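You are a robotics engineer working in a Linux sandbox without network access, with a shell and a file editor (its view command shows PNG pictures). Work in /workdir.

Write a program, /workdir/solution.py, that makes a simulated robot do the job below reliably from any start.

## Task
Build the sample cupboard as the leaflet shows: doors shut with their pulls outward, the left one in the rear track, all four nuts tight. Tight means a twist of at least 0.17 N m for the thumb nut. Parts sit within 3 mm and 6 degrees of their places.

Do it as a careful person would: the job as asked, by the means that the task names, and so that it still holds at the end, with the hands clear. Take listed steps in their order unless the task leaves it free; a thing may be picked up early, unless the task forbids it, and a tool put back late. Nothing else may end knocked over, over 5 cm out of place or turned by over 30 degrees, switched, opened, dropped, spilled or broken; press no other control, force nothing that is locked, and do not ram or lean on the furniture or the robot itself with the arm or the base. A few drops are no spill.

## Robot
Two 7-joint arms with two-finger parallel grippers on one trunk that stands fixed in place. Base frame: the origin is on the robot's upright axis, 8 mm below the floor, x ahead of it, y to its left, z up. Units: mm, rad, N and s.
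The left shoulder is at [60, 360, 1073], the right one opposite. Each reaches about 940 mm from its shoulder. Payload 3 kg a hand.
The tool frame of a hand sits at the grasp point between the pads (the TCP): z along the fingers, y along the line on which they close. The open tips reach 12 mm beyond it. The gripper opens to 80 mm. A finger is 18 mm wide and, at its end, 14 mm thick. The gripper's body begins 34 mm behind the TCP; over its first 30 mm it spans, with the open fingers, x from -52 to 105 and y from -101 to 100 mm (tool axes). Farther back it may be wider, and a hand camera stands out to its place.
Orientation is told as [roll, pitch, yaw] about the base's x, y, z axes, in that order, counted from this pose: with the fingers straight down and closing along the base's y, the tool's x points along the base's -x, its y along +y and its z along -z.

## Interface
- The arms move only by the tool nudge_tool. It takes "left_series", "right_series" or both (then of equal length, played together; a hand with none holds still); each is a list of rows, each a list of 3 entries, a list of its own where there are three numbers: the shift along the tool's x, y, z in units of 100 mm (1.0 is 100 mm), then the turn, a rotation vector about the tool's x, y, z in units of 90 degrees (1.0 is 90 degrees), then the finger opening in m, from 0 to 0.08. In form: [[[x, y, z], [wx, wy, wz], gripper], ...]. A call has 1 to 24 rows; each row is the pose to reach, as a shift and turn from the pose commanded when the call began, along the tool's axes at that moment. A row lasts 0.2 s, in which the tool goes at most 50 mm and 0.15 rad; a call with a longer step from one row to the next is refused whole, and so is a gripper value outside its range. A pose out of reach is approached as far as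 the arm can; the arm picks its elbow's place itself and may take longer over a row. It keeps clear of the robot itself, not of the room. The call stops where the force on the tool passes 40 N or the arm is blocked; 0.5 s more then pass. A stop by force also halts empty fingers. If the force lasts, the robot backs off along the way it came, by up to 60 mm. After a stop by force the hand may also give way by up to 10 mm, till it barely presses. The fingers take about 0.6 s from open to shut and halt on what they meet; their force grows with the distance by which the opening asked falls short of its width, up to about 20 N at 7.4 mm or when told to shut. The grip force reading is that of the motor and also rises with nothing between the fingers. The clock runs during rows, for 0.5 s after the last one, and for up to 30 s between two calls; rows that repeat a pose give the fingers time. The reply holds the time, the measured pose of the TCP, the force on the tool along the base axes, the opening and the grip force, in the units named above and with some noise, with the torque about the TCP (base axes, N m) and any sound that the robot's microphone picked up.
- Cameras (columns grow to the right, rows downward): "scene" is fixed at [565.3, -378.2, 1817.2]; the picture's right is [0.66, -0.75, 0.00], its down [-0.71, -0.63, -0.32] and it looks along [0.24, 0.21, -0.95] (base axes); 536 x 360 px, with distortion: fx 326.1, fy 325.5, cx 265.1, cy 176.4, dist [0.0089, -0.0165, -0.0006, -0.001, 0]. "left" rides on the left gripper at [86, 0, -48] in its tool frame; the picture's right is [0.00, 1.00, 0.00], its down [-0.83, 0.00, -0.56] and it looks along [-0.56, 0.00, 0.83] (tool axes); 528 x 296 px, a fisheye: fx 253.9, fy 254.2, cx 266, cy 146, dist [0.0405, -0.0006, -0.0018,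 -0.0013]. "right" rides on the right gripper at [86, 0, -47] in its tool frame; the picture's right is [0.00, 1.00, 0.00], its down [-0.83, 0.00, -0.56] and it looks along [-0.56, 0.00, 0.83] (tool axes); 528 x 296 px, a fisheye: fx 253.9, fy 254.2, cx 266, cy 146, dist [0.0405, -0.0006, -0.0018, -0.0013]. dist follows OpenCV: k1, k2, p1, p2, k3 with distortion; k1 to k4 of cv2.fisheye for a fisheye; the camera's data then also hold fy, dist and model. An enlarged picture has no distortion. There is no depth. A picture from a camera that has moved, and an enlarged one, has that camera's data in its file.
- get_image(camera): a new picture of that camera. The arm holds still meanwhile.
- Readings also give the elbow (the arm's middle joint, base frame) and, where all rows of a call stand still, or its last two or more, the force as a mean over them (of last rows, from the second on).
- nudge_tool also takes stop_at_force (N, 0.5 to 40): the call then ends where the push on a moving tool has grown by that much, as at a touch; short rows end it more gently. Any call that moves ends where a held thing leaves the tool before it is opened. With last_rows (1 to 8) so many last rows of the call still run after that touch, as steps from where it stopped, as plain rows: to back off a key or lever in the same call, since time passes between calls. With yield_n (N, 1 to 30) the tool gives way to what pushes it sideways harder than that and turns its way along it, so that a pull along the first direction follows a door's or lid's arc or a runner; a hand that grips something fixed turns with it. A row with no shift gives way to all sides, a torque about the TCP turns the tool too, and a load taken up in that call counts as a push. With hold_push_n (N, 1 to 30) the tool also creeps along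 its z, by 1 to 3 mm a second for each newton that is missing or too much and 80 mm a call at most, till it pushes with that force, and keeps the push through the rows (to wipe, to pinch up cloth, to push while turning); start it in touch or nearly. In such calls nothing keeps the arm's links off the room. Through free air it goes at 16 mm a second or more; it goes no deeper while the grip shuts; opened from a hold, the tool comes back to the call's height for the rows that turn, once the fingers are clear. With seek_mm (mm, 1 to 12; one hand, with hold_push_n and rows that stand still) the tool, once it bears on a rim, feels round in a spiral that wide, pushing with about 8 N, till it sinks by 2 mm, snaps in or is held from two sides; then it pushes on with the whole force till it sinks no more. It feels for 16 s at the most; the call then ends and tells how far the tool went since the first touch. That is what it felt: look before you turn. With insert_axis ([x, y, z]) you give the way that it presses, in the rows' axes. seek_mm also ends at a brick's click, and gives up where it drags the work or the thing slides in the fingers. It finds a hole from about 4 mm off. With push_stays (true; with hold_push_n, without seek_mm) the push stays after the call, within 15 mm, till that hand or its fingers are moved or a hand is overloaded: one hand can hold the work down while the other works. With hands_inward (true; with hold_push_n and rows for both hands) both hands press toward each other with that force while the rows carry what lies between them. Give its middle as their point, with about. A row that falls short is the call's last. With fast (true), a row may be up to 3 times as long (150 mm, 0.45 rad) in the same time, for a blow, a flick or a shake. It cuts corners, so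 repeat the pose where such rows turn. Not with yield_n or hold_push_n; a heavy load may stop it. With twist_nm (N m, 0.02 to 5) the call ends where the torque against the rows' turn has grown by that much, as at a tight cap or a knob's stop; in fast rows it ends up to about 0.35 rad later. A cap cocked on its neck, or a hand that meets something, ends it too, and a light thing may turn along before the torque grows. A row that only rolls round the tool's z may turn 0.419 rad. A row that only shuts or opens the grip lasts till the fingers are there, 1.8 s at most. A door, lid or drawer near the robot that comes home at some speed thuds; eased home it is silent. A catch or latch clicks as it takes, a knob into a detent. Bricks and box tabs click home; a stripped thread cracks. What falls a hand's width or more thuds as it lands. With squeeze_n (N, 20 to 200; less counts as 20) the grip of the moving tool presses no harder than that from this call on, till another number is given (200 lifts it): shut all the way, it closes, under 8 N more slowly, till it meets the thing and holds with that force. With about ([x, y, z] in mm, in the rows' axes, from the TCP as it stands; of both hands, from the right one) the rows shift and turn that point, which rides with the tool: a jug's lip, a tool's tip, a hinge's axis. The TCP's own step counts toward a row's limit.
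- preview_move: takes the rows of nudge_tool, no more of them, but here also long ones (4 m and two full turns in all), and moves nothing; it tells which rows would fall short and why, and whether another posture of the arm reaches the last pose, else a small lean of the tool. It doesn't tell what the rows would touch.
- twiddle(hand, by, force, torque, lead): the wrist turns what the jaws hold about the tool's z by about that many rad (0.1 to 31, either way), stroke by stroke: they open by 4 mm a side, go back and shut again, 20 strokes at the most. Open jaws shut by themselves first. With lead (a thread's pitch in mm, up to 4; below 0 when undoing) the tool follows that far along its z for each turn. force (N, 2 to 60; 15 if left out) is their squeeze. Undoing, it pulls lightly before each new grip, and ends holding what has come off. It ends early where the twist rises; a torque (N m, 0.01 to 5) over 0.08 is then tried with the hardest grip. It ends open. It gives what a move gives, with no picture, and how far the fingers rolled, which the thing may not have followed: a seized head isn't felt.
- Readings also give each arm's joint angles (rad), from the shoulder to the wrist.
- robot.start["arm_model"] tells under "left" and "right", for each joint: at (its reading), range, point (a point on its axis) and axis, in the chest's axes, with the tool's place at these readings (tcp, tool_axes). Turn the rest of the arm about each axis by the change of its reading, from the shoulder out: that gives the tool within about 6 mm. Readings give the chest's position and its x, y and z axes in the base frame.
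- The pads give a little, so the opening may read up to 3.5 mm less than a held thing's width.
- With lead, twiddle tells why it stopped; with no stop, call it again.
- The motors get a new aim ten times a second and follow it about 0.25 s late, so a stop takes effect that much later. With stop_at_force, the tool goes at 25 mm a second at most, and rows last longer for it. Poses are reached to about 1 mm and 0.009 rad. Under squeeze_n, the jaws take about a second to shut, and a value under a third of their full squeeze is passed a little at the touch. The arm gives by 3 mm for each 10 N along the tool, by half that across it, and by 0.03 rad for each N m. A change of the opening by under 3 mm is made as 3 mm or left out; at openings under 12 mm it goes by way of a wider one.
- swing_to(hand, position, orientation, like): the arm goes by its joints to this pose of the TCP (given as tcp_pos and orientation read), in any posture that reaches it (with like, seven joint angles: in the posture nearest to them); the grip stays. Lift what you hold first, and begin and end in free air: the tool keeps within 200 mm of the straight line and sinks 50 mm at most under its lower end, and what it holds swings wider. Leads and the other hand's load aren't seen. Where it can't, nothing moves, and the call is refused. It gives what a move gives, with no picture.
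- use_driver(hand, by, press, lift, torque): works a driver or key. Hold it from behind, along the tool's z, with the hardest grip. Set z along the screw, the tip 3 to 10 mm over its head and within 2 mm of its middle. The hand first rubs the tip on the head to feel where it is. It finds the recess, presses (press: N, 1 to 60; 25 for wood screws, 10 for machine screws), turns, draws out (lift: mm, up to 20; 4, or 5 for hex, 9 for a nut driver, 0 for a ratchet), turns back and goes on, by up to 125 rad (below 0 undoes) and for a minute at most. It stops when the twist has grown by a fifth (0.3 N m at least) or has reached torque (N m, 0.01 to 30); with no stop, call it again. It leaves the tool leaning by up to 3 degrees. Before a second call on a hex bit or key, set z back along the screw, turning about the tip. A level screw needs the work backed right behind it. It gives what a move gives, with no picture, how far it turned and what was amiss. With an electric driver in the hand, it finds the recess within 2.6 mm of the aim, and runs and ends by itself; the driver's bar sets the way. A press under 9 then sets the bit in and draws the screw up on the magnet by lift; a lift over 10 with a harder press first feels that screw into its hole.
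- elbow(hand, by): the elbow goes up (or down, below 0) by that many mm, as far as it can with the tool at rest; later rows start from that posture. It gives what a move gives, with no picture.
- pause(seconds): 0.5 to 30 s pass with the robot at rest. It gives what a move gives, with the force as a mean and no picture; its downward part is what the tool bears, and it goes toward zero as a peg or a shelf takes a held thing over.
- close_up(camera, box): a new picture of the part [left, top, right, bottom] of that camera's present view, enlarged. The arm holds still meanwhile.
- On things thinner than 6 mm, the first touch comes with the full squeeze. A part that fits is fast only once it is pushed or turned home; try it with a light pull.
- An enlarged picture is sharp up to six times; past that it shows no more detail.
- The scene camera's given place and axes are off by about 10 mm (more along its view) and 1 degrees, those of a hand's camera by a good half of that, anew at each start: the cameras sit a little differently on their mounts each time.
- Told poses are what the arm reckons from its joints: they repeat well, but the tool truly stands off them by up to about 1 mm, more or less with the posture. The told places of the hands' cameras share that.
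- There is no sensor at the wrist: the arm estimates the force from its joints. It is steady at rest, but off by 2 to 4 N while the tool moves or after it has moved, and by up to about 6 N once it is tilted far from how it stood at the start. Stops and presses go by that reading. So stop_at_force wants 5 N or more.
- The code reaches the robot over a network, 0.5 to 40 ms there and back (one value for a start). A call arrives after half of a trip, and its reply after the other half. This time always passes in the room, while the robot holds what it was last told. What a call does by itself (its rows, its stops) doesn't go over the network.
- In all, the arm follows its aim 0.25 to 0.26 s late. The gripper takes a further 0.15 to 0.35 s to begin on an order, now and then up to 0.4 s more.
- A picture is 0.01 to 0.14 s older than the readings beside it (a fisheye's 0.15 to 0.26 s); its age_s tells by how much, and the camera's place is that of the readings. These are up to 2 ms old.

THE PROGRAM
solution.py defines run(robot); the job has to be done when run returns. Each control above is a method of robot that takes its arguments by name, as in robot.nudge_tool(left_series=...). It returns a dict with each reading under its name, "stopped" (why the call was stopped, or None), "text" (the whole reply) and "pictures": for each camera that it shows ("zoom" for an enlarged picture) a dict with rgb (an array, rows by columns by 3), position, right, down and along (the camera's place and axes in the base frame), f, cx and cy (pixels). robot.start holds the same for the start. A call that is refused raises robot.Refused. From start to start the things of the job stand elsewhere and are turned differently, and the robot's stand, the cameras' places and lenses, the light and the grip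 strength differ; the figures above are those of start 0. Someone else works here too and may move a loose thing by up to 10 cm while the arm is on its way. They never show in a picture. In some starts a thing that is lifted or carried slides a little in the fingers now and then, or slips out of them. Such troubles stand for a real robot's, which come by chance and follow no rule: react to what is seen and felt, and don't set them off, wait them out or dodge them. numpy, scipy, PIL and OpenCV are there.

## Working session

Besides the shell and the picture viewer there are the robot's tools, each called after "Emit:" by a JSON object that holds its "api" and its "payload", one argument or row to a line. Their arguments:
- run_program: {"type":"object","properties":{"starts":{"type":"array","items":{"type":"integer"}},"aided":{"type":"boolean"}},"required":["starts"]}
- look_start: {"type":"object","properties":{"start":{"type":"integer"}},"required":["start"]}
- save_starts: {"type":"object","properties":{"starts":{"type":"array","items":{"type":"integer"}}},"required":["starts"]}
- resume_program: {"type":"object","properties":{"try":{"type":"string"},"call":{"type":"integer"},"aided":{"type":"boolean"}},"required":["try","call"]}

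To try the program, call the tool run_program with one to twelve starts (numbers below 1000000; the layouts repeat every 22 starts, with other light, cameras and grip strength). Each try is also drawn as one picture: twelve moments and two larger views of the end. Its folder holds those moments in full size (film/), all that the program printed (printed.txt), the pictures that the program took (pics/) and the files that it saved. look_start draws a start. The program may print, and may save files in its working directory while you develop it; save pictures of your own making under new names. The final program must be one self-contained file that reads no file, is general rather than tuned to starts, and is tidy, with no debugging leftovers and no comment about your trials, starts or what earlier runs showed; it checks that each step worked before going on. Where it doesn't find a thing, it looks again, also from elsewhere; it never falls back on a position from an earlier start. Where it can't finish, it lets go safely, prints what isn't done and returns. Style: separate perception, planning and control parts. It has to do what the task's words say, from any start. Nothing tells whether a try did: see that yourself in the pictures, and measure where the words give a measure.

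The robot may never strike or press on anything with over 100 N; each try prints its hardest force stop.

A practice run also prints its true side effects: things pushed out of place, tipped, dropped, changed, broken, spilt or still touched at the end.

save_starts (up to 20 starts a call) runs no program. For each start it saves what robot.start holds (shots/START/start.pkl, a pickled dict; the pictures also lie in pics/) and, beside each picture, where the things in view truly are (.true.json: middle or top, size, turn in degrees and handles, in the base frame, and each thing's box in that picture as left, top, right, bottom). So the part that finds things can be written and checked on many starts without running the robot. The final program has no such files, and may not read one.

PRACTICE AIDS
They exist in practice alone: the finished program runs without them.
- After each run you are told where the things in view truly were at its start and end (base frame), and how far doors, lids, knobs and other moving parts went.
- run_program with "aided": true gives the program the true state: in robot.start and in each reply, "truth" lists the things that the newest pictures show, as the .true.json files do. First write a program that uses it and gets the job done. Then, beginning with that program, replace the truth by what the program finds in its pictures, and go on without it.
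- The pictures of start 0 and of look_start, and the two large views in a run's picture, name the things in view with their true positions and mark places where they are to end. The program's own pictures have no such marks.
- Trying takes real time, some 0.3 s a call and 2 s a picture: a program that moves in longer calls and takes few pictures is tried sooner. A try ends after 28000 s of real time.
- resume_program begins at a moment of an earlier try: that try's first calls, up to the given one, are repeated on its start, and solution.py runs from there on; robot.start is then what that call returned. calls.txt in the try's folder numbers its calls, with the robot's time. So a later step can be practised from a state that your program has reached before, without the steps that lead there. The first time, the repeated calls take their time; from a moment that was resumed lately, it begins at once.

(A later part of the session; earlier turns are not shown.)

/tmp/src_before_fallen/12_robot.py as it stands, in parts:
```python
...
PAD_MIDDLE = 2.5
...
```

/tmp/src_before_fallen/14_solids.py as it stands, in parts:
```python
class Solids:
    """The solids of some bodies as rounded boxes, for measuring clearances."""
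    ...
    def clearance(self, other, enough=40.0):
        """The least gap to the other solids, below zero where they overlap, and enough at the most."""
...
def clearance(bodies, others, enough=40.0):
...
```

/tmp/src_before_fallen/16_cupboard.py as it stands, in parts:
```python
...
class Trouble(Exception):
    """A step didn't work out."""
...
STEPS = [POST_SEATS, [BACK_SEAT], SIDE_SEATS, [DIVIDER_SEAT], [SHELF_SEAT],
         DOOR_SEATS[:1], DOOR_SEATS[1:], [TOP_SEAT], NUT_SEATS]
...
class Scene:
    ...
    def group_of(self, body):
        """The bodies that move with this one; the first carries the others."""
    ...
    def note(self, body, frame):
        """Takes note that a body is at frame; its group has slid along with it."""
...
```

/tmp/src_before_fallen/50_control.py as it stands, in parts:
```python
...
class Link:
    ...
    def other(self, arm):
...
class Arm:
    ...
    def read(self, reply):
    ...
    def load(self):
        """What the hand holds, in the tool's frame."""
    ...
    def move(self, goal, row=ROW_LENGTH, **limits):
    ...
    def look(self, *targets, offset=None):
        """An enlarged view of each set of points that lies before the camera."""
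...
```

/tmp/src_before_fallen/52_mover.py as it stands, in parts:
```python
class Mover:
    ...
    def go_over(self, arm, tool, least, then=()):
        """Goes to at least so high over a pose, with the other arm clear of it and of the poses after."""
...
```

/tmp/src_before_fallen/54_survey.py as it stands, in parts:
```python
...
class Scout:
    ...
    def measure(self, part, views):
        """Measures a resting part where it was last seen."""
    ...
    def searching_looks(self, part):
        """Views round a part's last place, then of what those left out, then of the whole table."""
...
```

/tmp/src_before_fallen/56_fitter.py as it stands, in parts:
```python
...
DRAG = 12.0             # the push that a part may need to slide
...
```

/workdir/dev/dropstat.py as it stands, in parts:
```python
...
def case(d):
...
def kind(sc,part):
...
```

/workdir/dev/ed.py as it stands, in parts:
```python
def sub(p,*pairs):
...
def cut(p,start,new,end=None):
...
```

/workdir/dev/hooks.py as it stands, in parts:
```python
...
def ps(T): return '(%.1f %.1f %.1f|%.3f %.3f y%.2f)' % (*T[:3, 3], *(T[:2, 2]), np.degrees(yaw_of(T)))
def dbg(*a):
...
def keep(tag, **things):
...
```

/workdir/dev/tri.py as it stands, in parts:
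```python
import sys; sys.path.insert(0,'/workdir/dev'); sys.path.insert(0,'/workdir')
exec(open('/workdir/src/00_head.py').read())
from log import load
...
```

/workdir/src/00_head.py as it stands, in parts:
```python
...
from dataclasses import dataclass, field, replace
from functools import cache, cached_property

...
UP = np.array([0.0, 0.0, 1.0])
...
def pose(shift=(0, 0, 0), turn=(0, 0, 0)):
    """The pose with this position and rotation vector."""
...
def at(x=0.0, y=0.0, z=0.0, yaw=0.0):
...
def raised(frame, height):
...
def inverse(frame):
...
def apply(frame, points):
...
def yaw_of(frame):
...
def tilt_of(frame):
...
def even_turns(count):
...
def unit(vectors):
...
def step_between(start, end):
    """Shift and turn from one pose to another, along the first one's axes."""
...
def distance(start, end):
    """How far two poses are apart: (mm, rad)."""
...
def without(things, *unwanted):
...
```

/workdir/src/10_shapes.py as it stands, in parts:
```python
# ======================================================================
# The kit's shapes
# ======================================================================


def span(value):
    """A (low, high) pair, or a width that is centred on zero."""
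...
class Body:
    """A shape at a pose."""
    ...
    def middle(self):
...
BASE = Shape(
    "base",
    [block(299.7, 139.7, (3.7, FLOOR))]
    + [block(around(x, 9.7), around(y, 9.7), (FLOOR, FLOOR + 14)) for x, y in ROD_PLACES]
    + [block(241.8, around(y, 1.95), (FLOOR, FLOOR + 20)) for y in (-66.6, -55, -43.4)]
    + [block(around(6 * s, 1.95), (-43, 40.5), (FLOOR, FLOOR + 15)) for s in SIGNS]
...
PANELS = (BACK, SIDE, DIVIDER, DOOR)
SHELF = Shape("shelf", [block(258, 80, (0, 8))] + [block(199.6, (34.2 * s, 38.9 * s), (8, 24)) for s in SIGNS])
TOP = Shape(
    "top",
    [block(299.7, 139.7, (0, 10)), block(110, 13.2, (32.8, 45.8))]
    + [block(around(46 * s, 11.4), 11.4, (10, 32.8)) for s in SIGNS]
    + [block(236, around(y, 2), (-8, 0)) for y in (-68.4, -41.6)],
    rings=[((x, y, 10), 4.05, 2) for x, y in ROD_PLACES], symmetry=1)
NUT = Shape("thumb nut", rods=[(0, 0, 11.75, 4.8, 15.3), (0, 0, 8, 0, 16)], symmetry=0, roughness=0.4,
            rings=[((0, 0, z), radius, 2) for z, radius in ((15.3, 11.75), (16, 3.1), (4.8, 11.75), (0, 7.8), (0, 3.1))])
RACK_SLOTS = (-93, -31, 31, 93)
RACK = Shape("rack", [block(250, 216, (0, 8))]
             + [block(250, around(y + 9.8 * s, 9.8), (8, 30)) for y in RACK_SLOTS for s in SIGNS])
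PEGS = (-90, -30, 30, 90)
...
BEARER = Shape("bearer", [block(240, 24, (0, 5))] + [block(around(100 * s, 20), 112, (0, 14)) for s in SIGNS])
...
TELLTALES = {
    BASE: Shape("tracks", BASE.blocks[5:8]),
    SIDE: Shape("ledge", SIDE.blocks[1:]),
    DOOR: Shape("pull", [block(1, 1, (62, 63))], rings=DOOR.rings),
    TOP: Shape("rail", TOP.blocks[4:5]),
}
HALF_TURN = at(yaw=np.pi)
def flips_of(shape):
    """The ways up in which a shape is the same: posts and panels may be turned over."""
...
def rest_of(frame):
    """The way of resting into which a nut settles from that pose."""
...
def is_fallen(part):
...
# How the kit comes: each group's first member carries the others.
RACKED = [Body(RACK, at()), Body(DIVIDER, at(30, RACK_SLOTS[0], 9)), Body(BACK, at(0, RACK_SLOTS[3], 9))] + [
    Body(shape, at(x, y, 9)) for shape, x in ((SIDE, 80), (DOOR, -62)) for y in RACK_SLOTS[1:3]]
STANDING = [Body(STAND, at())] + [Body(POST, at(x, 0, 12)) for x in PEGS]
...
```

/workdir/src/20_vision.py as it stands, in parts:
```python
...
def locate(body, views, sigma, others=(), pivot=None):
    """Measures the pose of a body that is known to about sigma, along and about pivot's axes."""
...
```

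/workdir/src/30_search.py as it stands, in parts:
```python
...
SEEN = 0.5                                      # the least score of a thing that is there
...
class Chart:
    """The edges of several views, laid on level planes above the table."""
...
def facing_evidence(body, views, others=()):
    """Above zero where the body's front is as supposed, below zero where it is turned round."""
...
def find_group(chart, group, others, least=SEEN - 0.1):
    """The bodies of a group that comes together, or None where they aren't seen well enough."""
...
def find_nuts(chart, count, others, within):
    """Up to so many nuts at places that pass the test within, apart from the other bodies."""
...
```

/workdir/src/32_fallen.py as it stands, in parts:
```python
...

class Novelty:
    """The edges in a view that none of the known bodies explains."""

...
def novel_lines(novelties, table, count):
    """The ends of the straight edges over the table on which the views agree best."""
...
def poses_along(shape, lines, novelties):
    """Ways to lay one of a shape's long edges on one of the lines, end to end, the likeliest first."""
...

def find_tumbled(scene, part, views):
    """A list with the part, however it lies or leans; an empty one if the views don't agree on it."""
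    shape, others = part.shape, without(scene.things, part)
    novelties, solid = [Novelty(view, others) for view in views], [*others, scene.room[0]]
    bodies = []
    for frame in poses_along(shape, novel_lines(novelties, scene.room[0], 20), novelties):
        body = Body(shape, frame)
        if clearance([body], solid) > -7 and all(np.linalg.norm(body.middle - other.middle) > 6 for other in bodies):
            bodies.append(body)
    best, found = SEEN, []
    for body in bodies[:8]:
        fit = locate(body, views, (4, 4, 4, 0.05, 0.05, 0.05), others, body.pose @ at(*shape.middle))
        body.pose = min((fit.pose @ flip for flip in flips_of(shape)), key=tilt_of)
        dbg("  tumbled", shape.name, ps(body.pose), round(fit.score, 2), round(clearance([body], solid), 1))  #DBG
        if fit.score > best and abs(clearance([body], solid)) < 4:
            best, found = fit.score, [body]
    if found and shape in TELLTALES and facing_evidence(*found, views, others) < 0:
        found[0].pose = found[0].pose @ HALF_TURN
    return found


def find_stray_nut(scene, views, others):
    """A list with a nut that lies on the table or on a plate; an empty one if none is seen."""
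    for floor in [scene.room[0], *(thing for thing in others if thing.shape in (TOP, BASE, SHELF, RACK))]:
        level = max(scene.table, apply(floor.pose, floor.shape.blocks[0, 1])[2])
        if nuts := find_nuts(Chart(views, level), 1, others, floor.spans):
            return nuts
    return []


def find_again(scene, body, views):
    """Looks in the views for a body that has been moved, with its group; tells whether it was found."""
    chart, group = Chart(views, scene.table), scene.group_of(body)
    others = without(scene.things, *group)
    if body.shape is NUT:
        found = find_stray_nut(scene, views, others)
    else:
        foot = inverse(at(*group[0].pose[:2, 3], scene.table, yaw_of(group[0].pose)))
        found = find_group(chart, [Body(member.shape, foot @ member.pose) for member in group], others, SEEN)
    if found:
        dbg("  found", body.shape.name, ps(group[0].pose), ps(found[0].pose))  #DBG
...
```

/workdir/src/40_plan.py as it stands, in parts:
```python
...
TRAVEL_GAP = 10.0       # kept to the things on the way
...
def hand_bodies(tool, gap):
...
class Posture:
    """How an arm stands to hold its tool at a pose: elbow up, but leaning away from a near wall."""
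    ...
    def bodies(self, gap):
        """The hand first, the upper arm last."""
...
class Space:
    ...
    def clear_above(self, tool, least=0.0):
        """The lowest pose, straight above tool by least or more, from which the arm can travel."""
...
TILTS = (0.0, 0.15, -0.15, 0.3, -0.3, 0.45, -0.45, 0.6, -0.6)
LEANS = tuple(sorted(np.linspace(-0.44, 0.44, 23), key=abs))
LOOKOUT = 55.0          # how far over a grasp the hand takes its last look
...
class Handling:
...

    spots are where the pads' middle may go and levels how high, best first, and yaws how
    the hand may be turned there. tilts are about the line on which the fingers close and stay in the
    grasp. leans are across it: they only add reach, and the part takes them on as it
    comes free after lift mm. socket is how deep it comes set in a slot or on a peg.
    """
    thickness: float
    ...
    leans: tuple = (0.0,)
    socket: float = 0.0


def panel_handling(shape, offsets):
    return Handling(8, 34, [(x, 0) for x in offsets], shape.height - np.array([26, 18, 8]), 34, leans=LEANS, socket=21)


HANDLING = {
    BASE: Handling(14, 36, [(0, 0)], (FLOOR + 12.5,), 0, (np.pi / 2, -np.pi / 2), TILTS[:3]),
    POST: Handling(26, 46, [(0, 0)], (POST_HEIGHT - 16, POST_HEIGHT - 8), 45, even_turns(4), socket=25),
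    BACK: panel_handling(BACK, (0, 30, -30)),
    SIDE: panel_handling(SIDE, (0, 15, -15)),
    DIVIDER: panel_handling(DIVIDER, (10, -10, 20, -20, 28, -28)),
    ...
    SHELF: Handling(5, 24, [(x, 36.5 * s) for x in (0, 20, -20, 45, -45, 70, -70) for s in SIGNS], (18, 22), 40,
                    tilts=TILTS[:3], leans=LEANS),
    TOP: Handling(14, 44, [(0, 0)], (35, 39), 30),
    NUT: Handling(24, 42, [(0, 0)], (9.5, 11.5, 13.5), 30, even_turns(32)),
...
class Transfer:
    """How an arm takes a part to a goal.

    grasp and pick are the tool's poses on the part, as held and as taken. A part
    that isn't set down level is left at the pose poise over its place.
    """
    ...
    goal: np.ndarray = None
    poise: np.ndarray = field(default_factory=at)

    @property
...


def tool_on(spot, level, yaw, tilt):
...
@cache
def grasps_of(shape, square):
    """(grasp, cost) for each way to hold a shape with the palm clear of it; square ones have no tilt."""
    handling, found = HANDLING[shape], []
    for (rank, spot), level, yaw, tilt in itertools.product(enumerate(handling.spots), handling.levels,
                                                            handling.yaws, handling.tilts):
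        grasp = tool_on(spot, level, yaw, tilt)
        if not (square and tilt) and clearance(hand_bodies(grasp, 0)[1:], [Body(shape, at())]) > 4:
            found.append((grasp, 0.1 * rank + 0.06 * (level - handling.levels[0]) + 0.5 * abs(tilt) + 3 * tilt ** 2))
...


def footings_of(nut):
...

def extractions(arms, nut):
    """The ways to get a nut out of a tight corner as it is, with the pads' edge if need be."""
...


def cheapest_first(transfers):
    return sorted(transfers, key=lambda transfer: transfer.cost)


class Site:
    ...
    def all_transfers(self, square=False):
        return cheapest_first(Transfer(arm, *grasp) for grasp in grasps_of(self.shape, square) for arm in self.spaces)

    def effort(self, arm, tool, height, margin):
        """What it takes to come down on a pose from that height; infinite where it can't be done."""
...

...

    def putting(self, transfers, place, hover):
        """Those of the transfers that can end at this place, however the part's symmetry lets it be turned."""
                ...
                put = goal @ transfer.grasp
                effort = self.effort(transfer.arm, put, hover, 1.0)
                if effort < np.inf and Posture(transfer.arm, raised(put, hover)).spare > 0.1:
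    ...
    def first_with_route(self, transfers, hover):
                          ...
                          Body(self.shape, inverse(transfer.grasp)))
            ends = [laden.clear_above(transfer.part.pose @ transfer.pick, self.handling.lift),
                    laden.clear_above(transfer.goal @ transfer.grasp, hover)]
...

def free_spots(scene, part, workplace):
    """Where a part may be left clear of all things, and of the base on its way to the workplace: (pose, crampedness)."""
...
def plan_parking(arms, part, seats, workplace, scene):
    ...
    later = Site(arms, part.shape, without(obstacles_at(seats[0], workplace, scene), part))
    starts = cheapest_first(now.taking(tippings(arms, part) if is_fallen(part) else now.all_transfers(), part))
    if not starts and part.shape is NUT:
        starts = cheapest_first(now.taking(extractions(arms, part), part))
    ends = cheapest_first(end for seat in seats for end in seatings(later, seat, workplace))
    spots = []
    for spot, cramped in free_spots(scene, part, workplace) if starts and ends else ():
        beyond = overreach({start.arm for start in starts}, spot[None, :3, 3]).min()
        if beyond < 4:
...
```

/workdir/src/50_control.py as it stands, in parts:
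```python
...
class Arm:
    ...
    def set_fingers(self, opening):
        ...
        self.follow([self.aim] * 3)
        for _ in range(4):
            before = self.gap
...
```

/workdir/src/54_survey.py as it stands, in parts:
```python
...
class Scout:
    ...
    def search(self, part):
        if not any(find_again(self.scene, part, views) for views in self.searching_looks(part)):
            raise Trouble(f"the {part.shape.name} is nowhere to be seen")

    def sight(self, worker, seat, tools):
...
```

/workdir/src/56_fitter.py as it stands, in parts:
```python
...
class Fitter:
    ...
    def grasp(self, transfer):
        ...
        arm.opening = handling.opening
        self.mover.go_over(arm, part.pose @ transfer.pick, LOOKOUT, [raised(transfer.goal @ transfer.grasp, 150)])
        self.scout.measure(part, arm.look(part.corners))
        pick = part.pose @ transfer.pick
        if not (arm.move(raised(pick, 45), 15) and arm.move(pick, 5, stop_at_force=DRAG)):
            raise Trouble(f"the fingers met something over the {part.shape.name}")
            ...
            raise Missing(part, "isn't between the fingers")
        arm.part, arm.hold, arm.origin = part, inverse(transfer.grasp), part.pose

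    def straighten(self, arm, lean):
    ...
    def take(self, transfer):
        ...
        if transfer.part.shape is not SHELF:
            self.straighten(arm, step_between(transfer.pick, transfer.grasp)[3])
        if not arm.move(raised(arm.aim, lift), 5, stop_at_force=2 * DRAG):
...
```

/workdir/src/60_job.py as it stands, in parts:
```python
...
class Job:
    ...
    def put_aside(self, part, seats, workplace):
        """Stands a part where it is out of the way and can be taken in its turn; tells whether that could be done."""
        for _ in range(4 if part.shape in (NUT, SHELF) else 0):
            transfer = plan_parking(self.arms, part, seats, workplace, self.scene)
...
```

```bash
cd /workdir && python3 - <<'E'
exec(open('/workdir/dev/ed.py').read())
sub('40_plan.py','''LEANS = tuple(''','''STEEP_TILTS = (*TILTS, 0.8, -0.8, 1.0, -1.0, 1.2, -1.2)
LEANS = tuple(''',
'''    spots are where the pads' middle may go and levels how high, best first, and yaws how
    the hand may be turned there. tilts are about the line on which the fingers close and stay in the
    grasp. leans are across it: they only add reach, and the part takes them on as it
    comes free after lift mm. socket is how deep it comes set in a slot or on a peg.
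''','''    spots are where the pads' middle may go and levels how high, best first; at a pinch
    the pads go anywhere within leeway of the middle. yaws tell how the hand may be turned there.
    tilts are about the line on which the fingers close and stay in the grasp. leans are across
    it: they only add reach, and the part takes them on as it comes free after lift mm.
    socket is how deep it comes set in a slot or on a peg.
''','''    socket: float = 0.0
''','''    socket: float = 0.0
    leeway: float = 0.0
''','''shape.height - np.array([26, 18, 8]), 34, leans=LEANS, socket=21)''','''shape.height - np.array([26, 18, 8]), 34,
                    leans=LEANS, socket=21, leeway=shape.high[0] - 12)''',
'even_turns(4), socket=25)','even_turns(4), STEEP_TILTS, socket=25)',
'tilts=TILTS[:3], leans=LEANS),','tilts=TILTS[:3], leans=LEANS, leeway=90),','(35, 39), 30),','(35, 39), 30, leeway=24),',
'''    grasp and pick are the tool's poses on the part, as held and as taken. A part
    that isn't set down level is left at the pose poise over its place.''','''    grasp and pick are the tool's poses on the part, as held and as taken with a lean.
    A part that isn't set down level is left at the pose poise over its place.''',
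'''    poise: np.ndarray = field(default_factory=at)
''','''    lean: float = 0.0
    poise: np.ndarray = field(default_factory=at)

    def approach(self, length):
        """The tool's pose so far short of the pick, on the steepest way on which the fingers straddle the part."""
        pick = self.part.pose @ self.pick
        closing = (pick @ pose(turn=(-self.lean, 0, 0)))[:3, 1]
        return at(*length * unit(UP - closing[2] * closing)) @ pick
''',
'''def grasps_of(shape, square):
    """(grasp, cost) for each way to hold a shape with the palm clear of it; square ones have no tilt."""
    handling, found = HANDLING[shape], []
    for (rank, spot), level, yaw, tilt in itertools.product(enumerate(handling.spots), handling.levels,
                                                            handling.yaws, handling.tilts):
        grasp = tool_on(spot, level, yaw, tilt)
        if not (square and tilt) and clearance''','''def grasps_of(shape, spots, tilts):
    """(grasp, cost) for each way to hold a shape with the palm clear of it."""
    handling, found = HANDLING[shape], []
    for (rank, spot), level, yaw, tilt in itertools.product(enumerate(spots), handling.levels, handling.yaws, tilts):
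        grasp = tool_on(spot, level, yaw, tilt)
        if clearance''',
'''        return cheapest_first(Transfer(arm, *grasp) for grasp in grasps_of(self.shape, square) for arm in self.spaces)
''','''        """Each usual grasp with each arm; square ones have no tilt."""
        grasps = grasps_of(self.shape, tuple(self.handling.spots), (0.0,) if square else self.handling.tilts)
        return cheapest_first(Transfer(arm, *grasp) for grasp in grasps for arm in self.spaces)
''')
cut('40_plan.py','def extractions','''def extractions(arms, part):
    """The unusual ways to get a part out of a tight corner as it is, with the pads' edge if need be."""
    handling = HANDLING[part.shape]
    if part.shape is NUT:
        for arm, foot, offset, yaw, tilt in itertools.product(arms, footings_of(part), (0, 6, -6), (0, np.pi),
                                                              (0, 0.2, -0.2, 0.4, -0.4)):
            yield Transfer(arm, foot @ tool_on((offset, 0), 14, yaw, tilt), 0.1 * abs(offset) + abs(tilt),
                           poise=rest_of(part.pose))
    elif handling.leeway:
        spots = tuple(itertools.product(handling.leeway / 3 * np.array([0, 1, -1, 2, -2, 3, -3]), {y for _, y in handling.spots}))
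        for arm, grasp, lean in itertools.product(arms, grasps_of(part.shape, spots, STEEP_TILTS),
                                                  TILTS[:7] if part.shape is SHELF else (0.0,)):
            yield Transfer(arm, *grasp, lean=lean)


''','def cheapest_first')
cut('40_plan.py','    def effort(self, arm, tool, height, margin):','''    def effort(self, arm, way, height, margin):
        """What it takes to come from that height down a way, which gives the pose at each; infinite if it can't be done."""
        space, tool = self.spaces[arm], way(0)
        key = (arm, np.int32(np.round(100 * tool)).tobytes(), height)
        if key not in self.known:
            strain = 0.0
            for level in (0, height, 15, 35):
                strain = strain if strain == np.inf else max(strain, space.strain(way(level), margin))
            if strain < np.inf and space.clear_above(way(height)) is None:
                strain = np.inf
            if strain < np.inf:
                posture, crossing = Posture(arm, tool), max(0.0, -arm.sign * tool[1, 3]) / 250
                room = Solids(posture.bodies(0)[1:5]).clearance(space.obstacles, TRAVEL_GAP)
                strain += 0.02 * abs(posture.roll) + crossing ** 2 + 0.04 * (TRAVEL_GAP - room)
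            self.known[key] = strain
        return self.known[key]

    def taking(self, transfers, part):
        """Those of the transfers that can begin at this part, each with its own lean or the least that reaches."""
        flips = [flip for flip in flips_of(self.shape) if self.shape is NUT or tilt_of(part.pose @ flip) < 2.3]
        for transfer, flip in itertools.product(transfers, flips):
            pads = flip @ transfer.grasp @ at(z=PAD_MIDDLE)
            starts = (replace(transfer, part=part, lean=lean, pick=pads @ pose(turn=(lean, 0, 0)) @ at(z=-PAD_MIDDLE))
                      for lean in ([transfer.lean] if transfer.lean else self.handling.leans))
            start = next((start for start in starts if Posture(start.arm, part.pose @ start.pick).spare > 0.1), None)
            if start and clearance(hand_bodies(start.pick, self.handling.opening), [Body(self.shape, at())], 1) >= 1:
                start.cost += self.effort(start.arm, start.approach, LOOKOUT, 2.0) + 5 * abs(start.lean)
                if start.cost < np.inf:
                    yield start

''','    def putting')
sub('40_plan.py','effort = self.effort(transfer.arm, put, hover, 1.0)','effort = self.effort(transfer.arm, partial(raised, put), hover, 1.0)',
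'laden.clear_above(transfer.part.pose @ transfer.pick, self.handling.lift)','laden.clear_above(transfer.approach(0), self.handling.lift)',
'''def free_spots(scene''','''def free_sockets(scene, part):
    """Where a panel may be left in the rack, or the top on its bearer: (pose, crampedness)."""
    carrier, = (body for body in scene.fixtures if body.shape is (BEARER if part.shape is TOP else RACK))
    slots = [at(x, y, RACK_FLOOR) for y in RACK_SLOTS for x in np.linspace(*span(2 * RACK.high[0] - part.shape.high[0]), 7)]
    for socket in [at(z=BEARER.height)] if part.shape is TOP else slots:
        gap = clearance([Body(part.shape, carrier.pose @ socket)], without(scene.things, part, carrier))
        if gap > 4:
            yield carrier.pose @ socket, 4 / gap


def free_spots(scene''',
'''    starts = cheapest_first(now.taking(tippings(arms, part) if is_fallen(part) else now.all_transfers(), part))
    if not starts and part.shape is NUT:
        starts = cheapest_first(now.taking(extractions(arms, part), part))
''','''    starts = cheapest_first(now.taking(tippings(arms, part) if is_fallen(part) else now.all_transfers(), part))
    if not starts or part.shape in PANELS:
        starts = cheapest_first(now.taking(extractions(arms, part), part))
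''','''    for spot, cramped in free_spots(scene, part, workplace) if starts and ends else ():
''','''    choice = free_sockets(scene, part) if part.shape in (TOP, *PANELS) else free_spots(scene, part, workplace)
    for spot, cramped in choice if starts and ends else ():
''')
sub('00_head.py','import cache, cached_property','import cache, cached_property, partial')
sub('10_shapes.py','RACK_SLOTS = (-93, -31, 31, 93)\n','RACK_SLOTS = (-93, -31, 31, 93)\nRACK_FLOOR = 9.0\n','RACK_SLOTS[0], 9)','RACK_SLOTS[0], RACK_FLOOR)','RACK_SLOTS[3], 9)','RACK_SLOTS[3], RACK_FLOOR)','at(x, y, 9)','at(x, y, RACK_FLOOR)')
sub('56_fitter.py','''        self.mover.go_over(arm, part.pose @ transfer.pick, LOOKOUT, [raised(transfer.goal @ transfer.grasp, 150)])
        self.scout.measure(part, arm.look(part.corners))
        pick = part.pose @ transfer.pick
        if not (arm.move(raised(pick, 45), 15) and arm.move(pick, 5, stop_at_force=DRAG)):''','''        self.mover.go_over(arm, transfer.approach(LOOKOUT), 0, [transfer.approach(0), raised(transfer.goal @ transfer.grasp, 150)])
        self.scout.measure(part, arm.look(part.corners))
        if not (arm.move(transfer.approach(45), 15) and arm.move(transfer.approach(0), 5, stop_at_force=DRAG)):''',
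'step_between(transfer.pick, transfer.grasp)[3]','transfer.lean',
'''        arm.part, arm.hold, arm.origin = part, inverse(transfer.grasp), part.pose
''','''        arm.part, arm.hold = part, inverse(transfer.grasp)
        arm.origin = min((part.pose @ flip for flip in flips_of(part.shape)), key=lambda frame: distance(frame, arm.aim @ arm.hold)[1])
''')
sub('60_job.py','for _ in range(4 if part.shape in (NUT, SHELF) else 0):','for _ in range(4):')
cut('32_fallen.py','def find_tumbled','''def find_tumbled(scene, part, views):
    """The part's pose, however it lies or leans; None if the views don't agree on it."""
    shape, others = part.shape, without(scene.things, part)
    novelties, solid = [Novelty(view, others) for view in views], [*others, scene.room[0]]
    guesses = []
    for frame in [part.pose, *poses_along(shape, novel_lines(novelties, scene.room[0], 20), novelties)]:
        guess = Body(shape, frame)
        if (len(guesses) < 10 and all(np.linalg.norm(guess.middle - other.middle) > 6 for other in guesses)
                and clearance([guess], solid) > -7):
            guesses.append(guess)
    best, found = SURE, None
    for guess in guesses:
        fit = locate(guess, views, (4, 4, 4, 0.05, 0.05, 0.05), others, guess.pose @ at(*shape.middle))
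        guess.pose = min((fit.pose @ flip for flip in flips_of(shape)), key=tilt_of)
        dbg("  tumbled", shape.name, ps(guess.pose), round(fit.score, 2), round(clearance([guess], solid), 1))  #DBG
        if fit.score > best and clearance([guess], solid) > -4:
            best, found = fit.score, guess.pose
    if found is not None and shape in TELLTALES and facing_evidence(Body(shape, found), views, others) < 0:
        return found @ HALF_TURN
    return found


def find_stray_nut(scene, nut, views):
    """The pose of a nut that lies on the table or on a plate; None if none is seen."""
    others = without(scene.things, nut)
    for floor in [scene.room[0], *(thing for thing in others if thing.shape in (TOP, BASE, SHELF, RACK))]:
        level = max(scene.table, apply(floor.pose, floor.shape.blocks[0, 1])[2])
        for found in find_nuts(Chart(views, level), 1, others, floor.spans):
            return found.pose
    return None


def find_shifted(scene, group, views):
    """The pose of a group's first member if the group is seen elsewhere on the table, else None."""
    foot = inverse(at(*group[0].pose[:2, 3], scene.table, yaw_of(group[0].pose)))
    found = find_group(Chart(views, scene.table), [Body(member.shape, foot @ member.pose) for member in group],
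                       without(scene.things, *group), SEEN)
    return found[0].pose if found and np.abs(found[0].corners - group[0].corners).max() > 4 else None


def find_again(scene, body, views, earlier):
    """Looks in the views, helped by earlier ones, for a body that has moved or fallen; tells whether it was found."""
    group, frame = scene.group_of(body), None
    if len(group) > 1 or body is scene.base:
        frame = find_shifted(scene, group, views)
    if frame is not None:
        body = group[0]
    elif body.shape is NUT:
        frame = find_stray_nut(scene, body, views)
    elif body in scene.loose and earlier:
        keep("tumbled", views=earlier + views, part=body, scene=scene)  #DBG
        frame = find_tumbled(scene, body, earlier + views)
    if frame is not None:
        dbg("  found", body.shape.name, ps(body.pose), ps(frame))  #DBG
        if body in scene.loose:
            body.pose = frame
        else:
            scene.note(body, frame)
    return frame is not None


''','# ======================================================================\n# Perception: measuring parts')
sub('32_fallen.py','''class Novelty:''','''SURE = 0.62     # the least score of a part that may lie any way


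class Novelty:''','''# ======================================================================


SURE''','''# ======================================================================

SURE''')
sub('54_survey.py','''        if not any(find_again(self.scene, part, views) for views in self.searching_looks(part)):
            raise Trouble(f"the {part.shape.name} is nowhere to be seen")
''','''        earlier = []
        for views in self.searching_looks(part):
            if views and find_again(self.scene, part, views, earlier[-5:]):
                return
            earlier += views
        raise Trouble(f"the {part.shape.name} is nowhere to be seen")
''')
E
cat > dev/rescue.py <<'E'
import sys; A=sys.argv[1:]; __name__='x'
exec(open('/workdir/dev/dropstat.py').read())
np.seterr(all='ignore')
out=[]
for k,d in enumerate(D):
    if k%int(A[1])!=int(A[0]) or (A[2:] and not any(a in d['name'] for a in A[2:])): continue
    job,part=case(d); sc=job.scene; K=kind(sc,part)
    if K=='floor' or K.startswith('flat'): out.append((k,d['name'],K,'lost',0)); continue
    part.pose=min((part.pose@f for f in flips_of(part.shape)),key=tilt_of); t=time.time()
    seats=next(without(st,*job.done) for st in STEPS if without(st,*job.done))
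    if any(plan_fittings(job.arms,seats,[part],sc.base.pose,sc.obstacles).values()): r='direct'
    elif plan_parking(job.arms,part,seats,sc.base.pose,sc): r='aside'
    else:
        now=Site(job.arms,part.shape,without(sc.obstacles,part)); r='noput' if any(now.taking([*now.all_transfers(),*extractions(job.arms,part)],part)) else 'nograsp'
    out.append((k,d['name'],K,r,time.time()-t)); pickle.dump(out,open('/tmp/rescue%s.pkl'%A[0],'wb'))
E
cat > dev/rescuestat.py <<'E'
import pickle,glob,collections
R=[r for f in glob.glob('/tmp/rescue*.pkl') for r in pickle.load(open(f,'rb'))]
for n in sorted({r[1] for r in R}):
    Q=[r for r in R if r[1]==n]; print(n,dict(collections.Counter(r[3] for r in Q)),'max %.0fs'%max(r[4] for r in Q),' '.join('%d:%s:%s'%(r[0],r[2],r[3][2:]) for r in Q if r[3].startswith('no')))
E
rm -f /tmp/rescue*.pkl; timeout 560 python3 dev/rescue.py 0 5 & timeout 560 python3 dev/rescue.py 1 5; wait; python3 dev/rescuestat.py
```

```text
back panel {'lost': 4, 'nograsp': 6, 'aside': 2, 'direct': 10} max 10s 85:lean1.0@table:grasp 150:lean1.0@table:grasp 155:lean1.0-spun@table:grasp 550:lean.5@rack:grasp 416:up@rack:grasp 546:lean.5@rack:grasp
corner post {'direct': 39, 'nograsp': 21, 'lost': 3, 'aside': 1} max 19s 80:tilt1.6@table:grasp 140:tilt1.6@table:grasp 205:tilt1.6@table:grasp 210:tilt1.6@base:grasp 215:tilt1.6@table:grasp 275:tilt1.6@base:grasp 280:tilt1.6@base:grasp 330:tilt1.6@table:grasp 405:tilt1.6@base:grasp 470:tilt1.6@table:grasp 475:tilt1.6@table:grasp 535:tilt1.6@table:grasp 540:tilt1.6@table:grasp 16:tilt1.6@base:grasp 66:tilt1.6@table:grasp 201:tilt1.6@table:grasp 281:tilt0.0@table:grasp 336:tilt1.6@stand:grasp 346:tilt1.6@table:grasp 466:tilt1.6@table:grasp 471:tilt1.6@stand:grasp
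divider {'nograsp': 7, 'direct': 8, 'lost': 5, 'aside': 1} max 20s 40:lean1.0@table:grasp 170:up@base:grasp 305:lean1.0@base:grasp 500:up@base:grasp 236:up@base:grasp 301:lean1.0@table:grasp 371:lean1.0@base:grasp
door {'lost': 11, 'direct': 22, 'nograsp': 8, 'aside': 3} max 12s 315:lean.5@rack:grasp 445:lean.5@rack:grasp 580:lean.5@rack:grasp 585:lean1.0@base:grasp 56:up@table:grasp 186:lean.5-spun@table:grasp 316:lean1.0@table:grasp 386:lean1.0@table:grasp
shelf {'direct': 9, 'noput': 4, 'aside': 8} max 38s 175:tilt0.0@table:put 245:tilt0.0-high@base:put 575:tilt0.0-high@base:put 311:tilt0.0-high@base:put
side panel {'nograsp': 8, 'lost': 17, 'direct': 16, 'aside': 3} max 15s 25:up-spun@base:grasp 290:lean.5-spun@table:grasp 360:lean1.0-spun@table:grasp 31:lean1.0-spun@table:grasp 101:lean1.0-spun@table:grasp 161:lean1.0@rack:grasp 296:lean.5@table:grasp 431:lean1.0-spun@table:grasp
top {'direct': 17, 'aside': 5} max 0s 
```

```bash
cd /workdir && wc -l src/*.py && cat src/32_fallen.py && ls dev runs | head -120
```

```text
   125 src/00_head.py
   251 src/10_shapes.py
    79 src/12_robot.py
    41 src/14_solids.py
   175 src/16_cupboard.py
   334 src/20_vision.py
   263 src/30_search.py
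   188 src/32_fallen.py
   572 src/40_plan.py
   218 src/50_control.py
    51 src/52_mover.py
   205 src/54_survey.py
   213 src/56_fitter.py
   147 src/60_job.py
  2862 total
# ======================================================================
# Perception: finding a part that has gone astray
# ======================================================================

SURE = 0.62     # the least score of a part that may lie any way


class Novelty:
    """The edges in a view that none of the known bodies explains."""

    def __init__(self, view, known):
        self.view, self.known, self.eye = view, known, view.pose[:3, 3]
        sets = [(apply(body.pose, points), tangents @ body.pose[:3, :3].T)
                for body in known for points, tangents, _ in (body.shape.edges, body.shape.creases)]
        cells, normals, inside = self._traces(*map(np.concatenate, zip(*sets)))
        explained = distance_maps(cells[inside], np.arctan2(normals[inside, 1], normals[inside, 0]), view.size)
        pixels, angles = view.edges
        new = explained[direction_of(np.c_[np.cos(angles), np.sin(angles)]), pixels[:, 1], pixels[:, 0]] > 2.5
        new &= view.sees(self.eye + 200 * view.rays(pixels))
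        self.nearness = 1 / (1 + (np.float32(distance_maps(pixels[new], angles[new], view.size)) / 3) ** 2)
        drawing = np.zeros(view.size[::-1], np.uint8)
        drawing[pixels[new, 1], pixels[new, 0]] = 255
        lines = cv2.HoughLinesP(drawing, 1, 0.01, 16, minLineLength=22, maxLineGap=4)
        self.lines = view.rays(np.reshape([] if lines is None else lines, (-1, 2, 2)))

    def _traces(self, points, tangents):
        """The pixels and normals of points on edges, and which of them are in the picture."""
        pixels, depth = self.view.project(points)
        normals = (self.view.project(points + tangents)[0] - pixels)[..., ::-1] * (1, -1)
        return np.int32(pixels.clip(0, self.view.size - 1) + 0.49), normals, self.view.holds(pixels, depth)

    def support(self, points, tangents, careful=False):
        """From 0 to 1 for each row of points: how near they show to such edges; if careful, hidden ones don't count."""
        cells, normals, seen = self._traces(points, tangents)
        if careful:
            seen = unhidden(points.reshape(-1, 3), seen.ravel(), self.eye, self.known, -1.0).reshape(seen.shape)
        return (self.nearness[direction_of(normals), cells[..., 1], cells[..., 0]] * seen).mean(1)


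def novel_lines(novelties, table, count):
    """The ends of the straight edges over the table on which the views agree best."""
    def rates(ends, careful=False):
        run = ends[:, 1:] - ends[:, :1]
        points = ends[:, :1] + run * np.linspace(0, 1, 7)[:, None]
        return sum(novelty.support(points, unit(run), careful) ** 2 for novelty in novelties)

    found = [np.zeros((0, 2, 3))]
    for novelty, other in itertools.permutations(novelties, 2):
        normals = np.cross(other.lines[:, 0], other.lines[:, 1])
        for rays in novelty.lines:
            depths = (normals @ (other.eye - novelty.eye))[:, None] / (normals @ rays.T + 1e-12)
            ends = novelty.eye + rays * depths[..., None]
            local = apply(inverse(table.pose), ends)
            ends = ends[((local > (0, -np.inf, -4)) & (local < (500, 0, 260))).all((1, 2))]
            found.append(ends[np.argsort(-rates(ends))[:2]])
    found, lines = np.concatenate(found), []
    lengths = np.linalg.norm(found[:, 1] - found[:, 0], axis=1).clip(0, 80)
    for ends in found[np.argsort(-(rates(found, True) - 1) * np.sqrt(lengths))]:
        if len(lines) < count and all(np.linalg.norm((ends - line).mean(0)) > 10 for line in lines):
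            lines.append(ends)
    return lines


def poses_along(shape, lines, novelties):
    """Ways to lay one of a shape's long edges on one of the lines, end to end, the likeliest first."""
    def axis_frame(point, tangent):
        return along(point, tangent, unit(np.cross(tangent, (0.6, 0.5, 0.4))))

    def likeliest(frames, careful=False):
        turns = frames[:, :3, :3].transpose(0, 2, 1)
        rates = sum(novelty.support(points @ turns + frames[:, None, :3, 3], tangents @ turns, careful) for novelty in novelties)
        return frames[np.argsort(-rates)]

    edges = [edge for edge in shape.pieces if len(edge[0]) > 60]
    points, tangents = (np.concatenate(column)[::sum(map(len, column)) // 40] for column in zip(*edges))
    corners = np.array([inverse(axis_frame(edge[k], sign * way[0])) for edge, way in edges for k, sign in ((0, 1), (-1, -1))])
    turns = (np.array([at(yaw=yaw) for yaw in even_turns(63)])[:, None] @ corners).reshape(-1, 4, 4)
    guesses = [likeliest(axis_frame(start, unit(end - start)) @ turns)[:20] for ends in lines for start, end in (ends, ends[::-1])]
    return likeliest(np.reshape(guesses, (-1, 4, 4)), True)


def find_tumbled(scene, part, views):
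    """The part's pose, however it lies or leans; None if the views don't agree on it."""
    shape, others = part.shape, without(scene.things, part)
    novelties, solid = [Novelty(view, others) for view in views], [*others, scene.room[0]]
    guesses = []
    for frame in [part.pose, *poses_along(shape, novel_lines(novelties, scene.room[0], 20), novelties)]:
        guess = Body(shape, frame)
        if (len(guesses) < 10 and all(np.linalg.norm(guess.middle - other.middle) > 6 for other in guesses)
                and clearance([guess], solid) > -7):
            guesses.append(guess)
    best, found = SURE, None
    for guess in guesses:
        fit = locate(guess, views, (4, 4, 4, 0.05, 0.05, 0.05), others, guess.pose @ at(*shape.middle))
        guess.pose = min((fit.pose @ flip for flip in flips_of(shape)), key=tilt_of)
        dbg("  tumbled", shape.name, ps(guess.pose), round(fit.score, 2), round(clearance([guess], solid), 1))  #DBG
        if fit.score > best and clearance([guess], solid) > -4:
            best, found = fit.score, guess.pose
    if found is not None and shape in TELLTALES and facing_evidence(Body(shape, found), views, others) < 0:
        return found @ HALF_TURN
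    return found


def find_stray_nut(scene, nut, views):
    """The pose of a nut that lies on the table or on a plate; None if none is seen."""
    others = without(scene.things, nut)
    for floor in [scene.room[0], *(thing for thing in others if thing.shape in (TOP, BASE, SHELF, RACK))]:
        level = max(scene.table, apply(floor.pose, floor.shape.blocks[0, 1])[2])
        for found in find_nuts(Chart(views, level), 1, others, floor.spans):
            return found.pose
    return None


def find_shifted(scene, group, views):
    """The pose of a group's first member if the group is seen elsewhere on the table, else None."""
    foot = inverse(at(*group[0].pose[:2, 3], scene.table, yaw_of(group[0].pose)))
    found = find_group(Chart(views, scene.table), [Body(member.shape, foot @ member.pose) for member in group],
                       without(scene.things, *group), SEEN)
    return found[0].pose if found and np.abs(found[0].corners - group[0].corners).max() > 4 else None


def find_again(scene, body, views, earlier):
    """Looks in the views, helped by earlier ones, for a body that has moved or fallen; tells whether it was found."""
    group, frame = scene.group_of(body), None
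    if len(group) > 1 or body is scene.base:
        frame = find_shifted(scene, group, views)
    if frame is not None:
        body = group[0]
    elif body.shape is NUT:
        frame = find_stray_nut(scene, body, views)
    elif body in scene.loose and earlier:
        keep("tumbled", views=earlier + views, part=body, scene=scene)  #DBG
        frame = find_tumbled(scene, body, earlier + views)
    if frame is not None:
        dbg("  found", body.shape.name, ps(body.pose), ps(frame))  #DBG
        if body in scene.loose:
            body.pose = frame
        else:
            scene.note(body, frame)
    return frame is not None


# ======================================================================
# Perception: measuring parts against the cupboard
# ======================================================================


def track_cupboard(scene, landmark, views):
    """Measures where the cupboard stands, by one of its parts; tells whether that was seen."""
    fit = relocate(landmark, views, (1.5, 1.5, 0.5, 0.001, 0.001, 0.008), scene.things)
    dbg("  tracked", round(fit.score, 2), step_between(landmark.pose, fit.pose) * K6)  #DBG
    if fit.score > SEEN - 0.1:
        scene.note(scene.base, upright(fit.pose @ inverse(landmark.pose) @ scene.base.pose))
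    return fit.score > SEEN - 0.1


def measure_held(scene, part, tool, posts, views, offsets):
    """Measures a held part, the cupboard and some of its posts in the same views."""
    base = scene.base
    if not track_cupboard(scene, base, views):
        raise Missing(base)
    fit = relocate(part, views, (2, 1.0, 2.5, 0.012, 0.04, 0.012), scene.things, tool)
    if fit.score < SEEN - 0.1:
        raise Trouble(f"the {part.shape.name} isn't seen in the hand")
    part.pose, before = fit.pose, base.pose
    freedom = {base: (1, 1, 1, 0.001, 0.001, 0.005), part: (1.5, 1.5, 1.5, 0.01, 0.01, 0.02),
               **{post: (0.5, 0.5, 0.3, 0.003, 0.003, 0.05) for post in posts},
               **{offset: (0.4, 0.4, 0.4, 0.0015, 0.0015, 0.0015) for offset in offsets}}
    score = (  #DBG
    adjust([(body, views) for body in (base, part, *posts)], freedom, scene.things)
    )  #DBG
    for body in without(scene.fitted.values(), *posts):
        body.pose = base.pose @ inverse(before) @ body.pose
    dbg("  adjusted", round(fit.score, 2), round(score, 2), step_between(before, base.pose) * K6)  #DBG


def measure_fitted(scene, part, views):
    """The pose of a part that was let go in the cupboard; None if it isn't seen."""
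    track_cupboard(scene, scene.fitted[TOP_SEAT] if part.shape is NUT else scene.base, views)
    for view in views:
        view.offset = Offset(view.offset.pose)
        adjust([(body, [view]) for body in without(scene.cupboard, part)],
               {view.offset: (1, 1, 1, 0.002, 0.002, 0.002)}, scene.things)
    fit = relocate(part, views, (1.5, 1.5, 2, 0.015, 0.012, 0.02), scene.things)
    dbg("  inspected", round(fit.score, 2), step_between(part.pose, fit.pose) * K6)  #DBG
    return fit.pose if fit.score > SEEN - 0.05 and (part.pose - fit.pose)[2, 3] < 5 else None


dev:
__pycache__
all.sh
arm.py
calls.py
carries.py
ctl0.py
d
dropstat.py
e1.py
e2.py
e3.py
e4.py
e5.py
e6.py
e7.py
e8.py
e9.py
ed.py
g1.py
g2.py
hooks.py
ik.py
log.py
m1.py
maps.py
nutmeas.py
nuts.py
nutstat.py
nutviews.py
q1.py
q10.py
q2.py
q3.py
q4.py
q5.py
q6.py
q7.py
q8.py
q9.py
rehearse.py
rescue.py
rescuestat.py
resurvey.py
s7.py
slides.py
special_drop.py
special_tip.py
stats.py
stops.py
surveys.sh
swiv.py
synth.py
t1.py
t2.py
t3.py
t4.py
t5.py
top.py
tri.py
vis.py
when.py
x0.py

runs:
009_start110
009_start113
009_start115
009_start118
009_start119
009_start121
009_start122
009_start126
009_start128
009_start130
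010_start119
011_start115
011_start118
011_start122
011_start128
012_start122
013_start122
014_start122
015_start122
016_start132
016_start133
016_start134
016_start135
016_start136
016_start137
016_start138
016_start139
016_start140
016_start141
016_start142
017_start134
018_start143
018_start144
018_start145
018_start146
018_start147
018_start148
018_start149
018_start150
018_start151
018_start152
018_start153
019_start143
020_start143
021_start143
022_start143
023_start143
024_start135
024_start137
024_start139
024_start141
024_start144
024_start145
024_start146
024_start150
```

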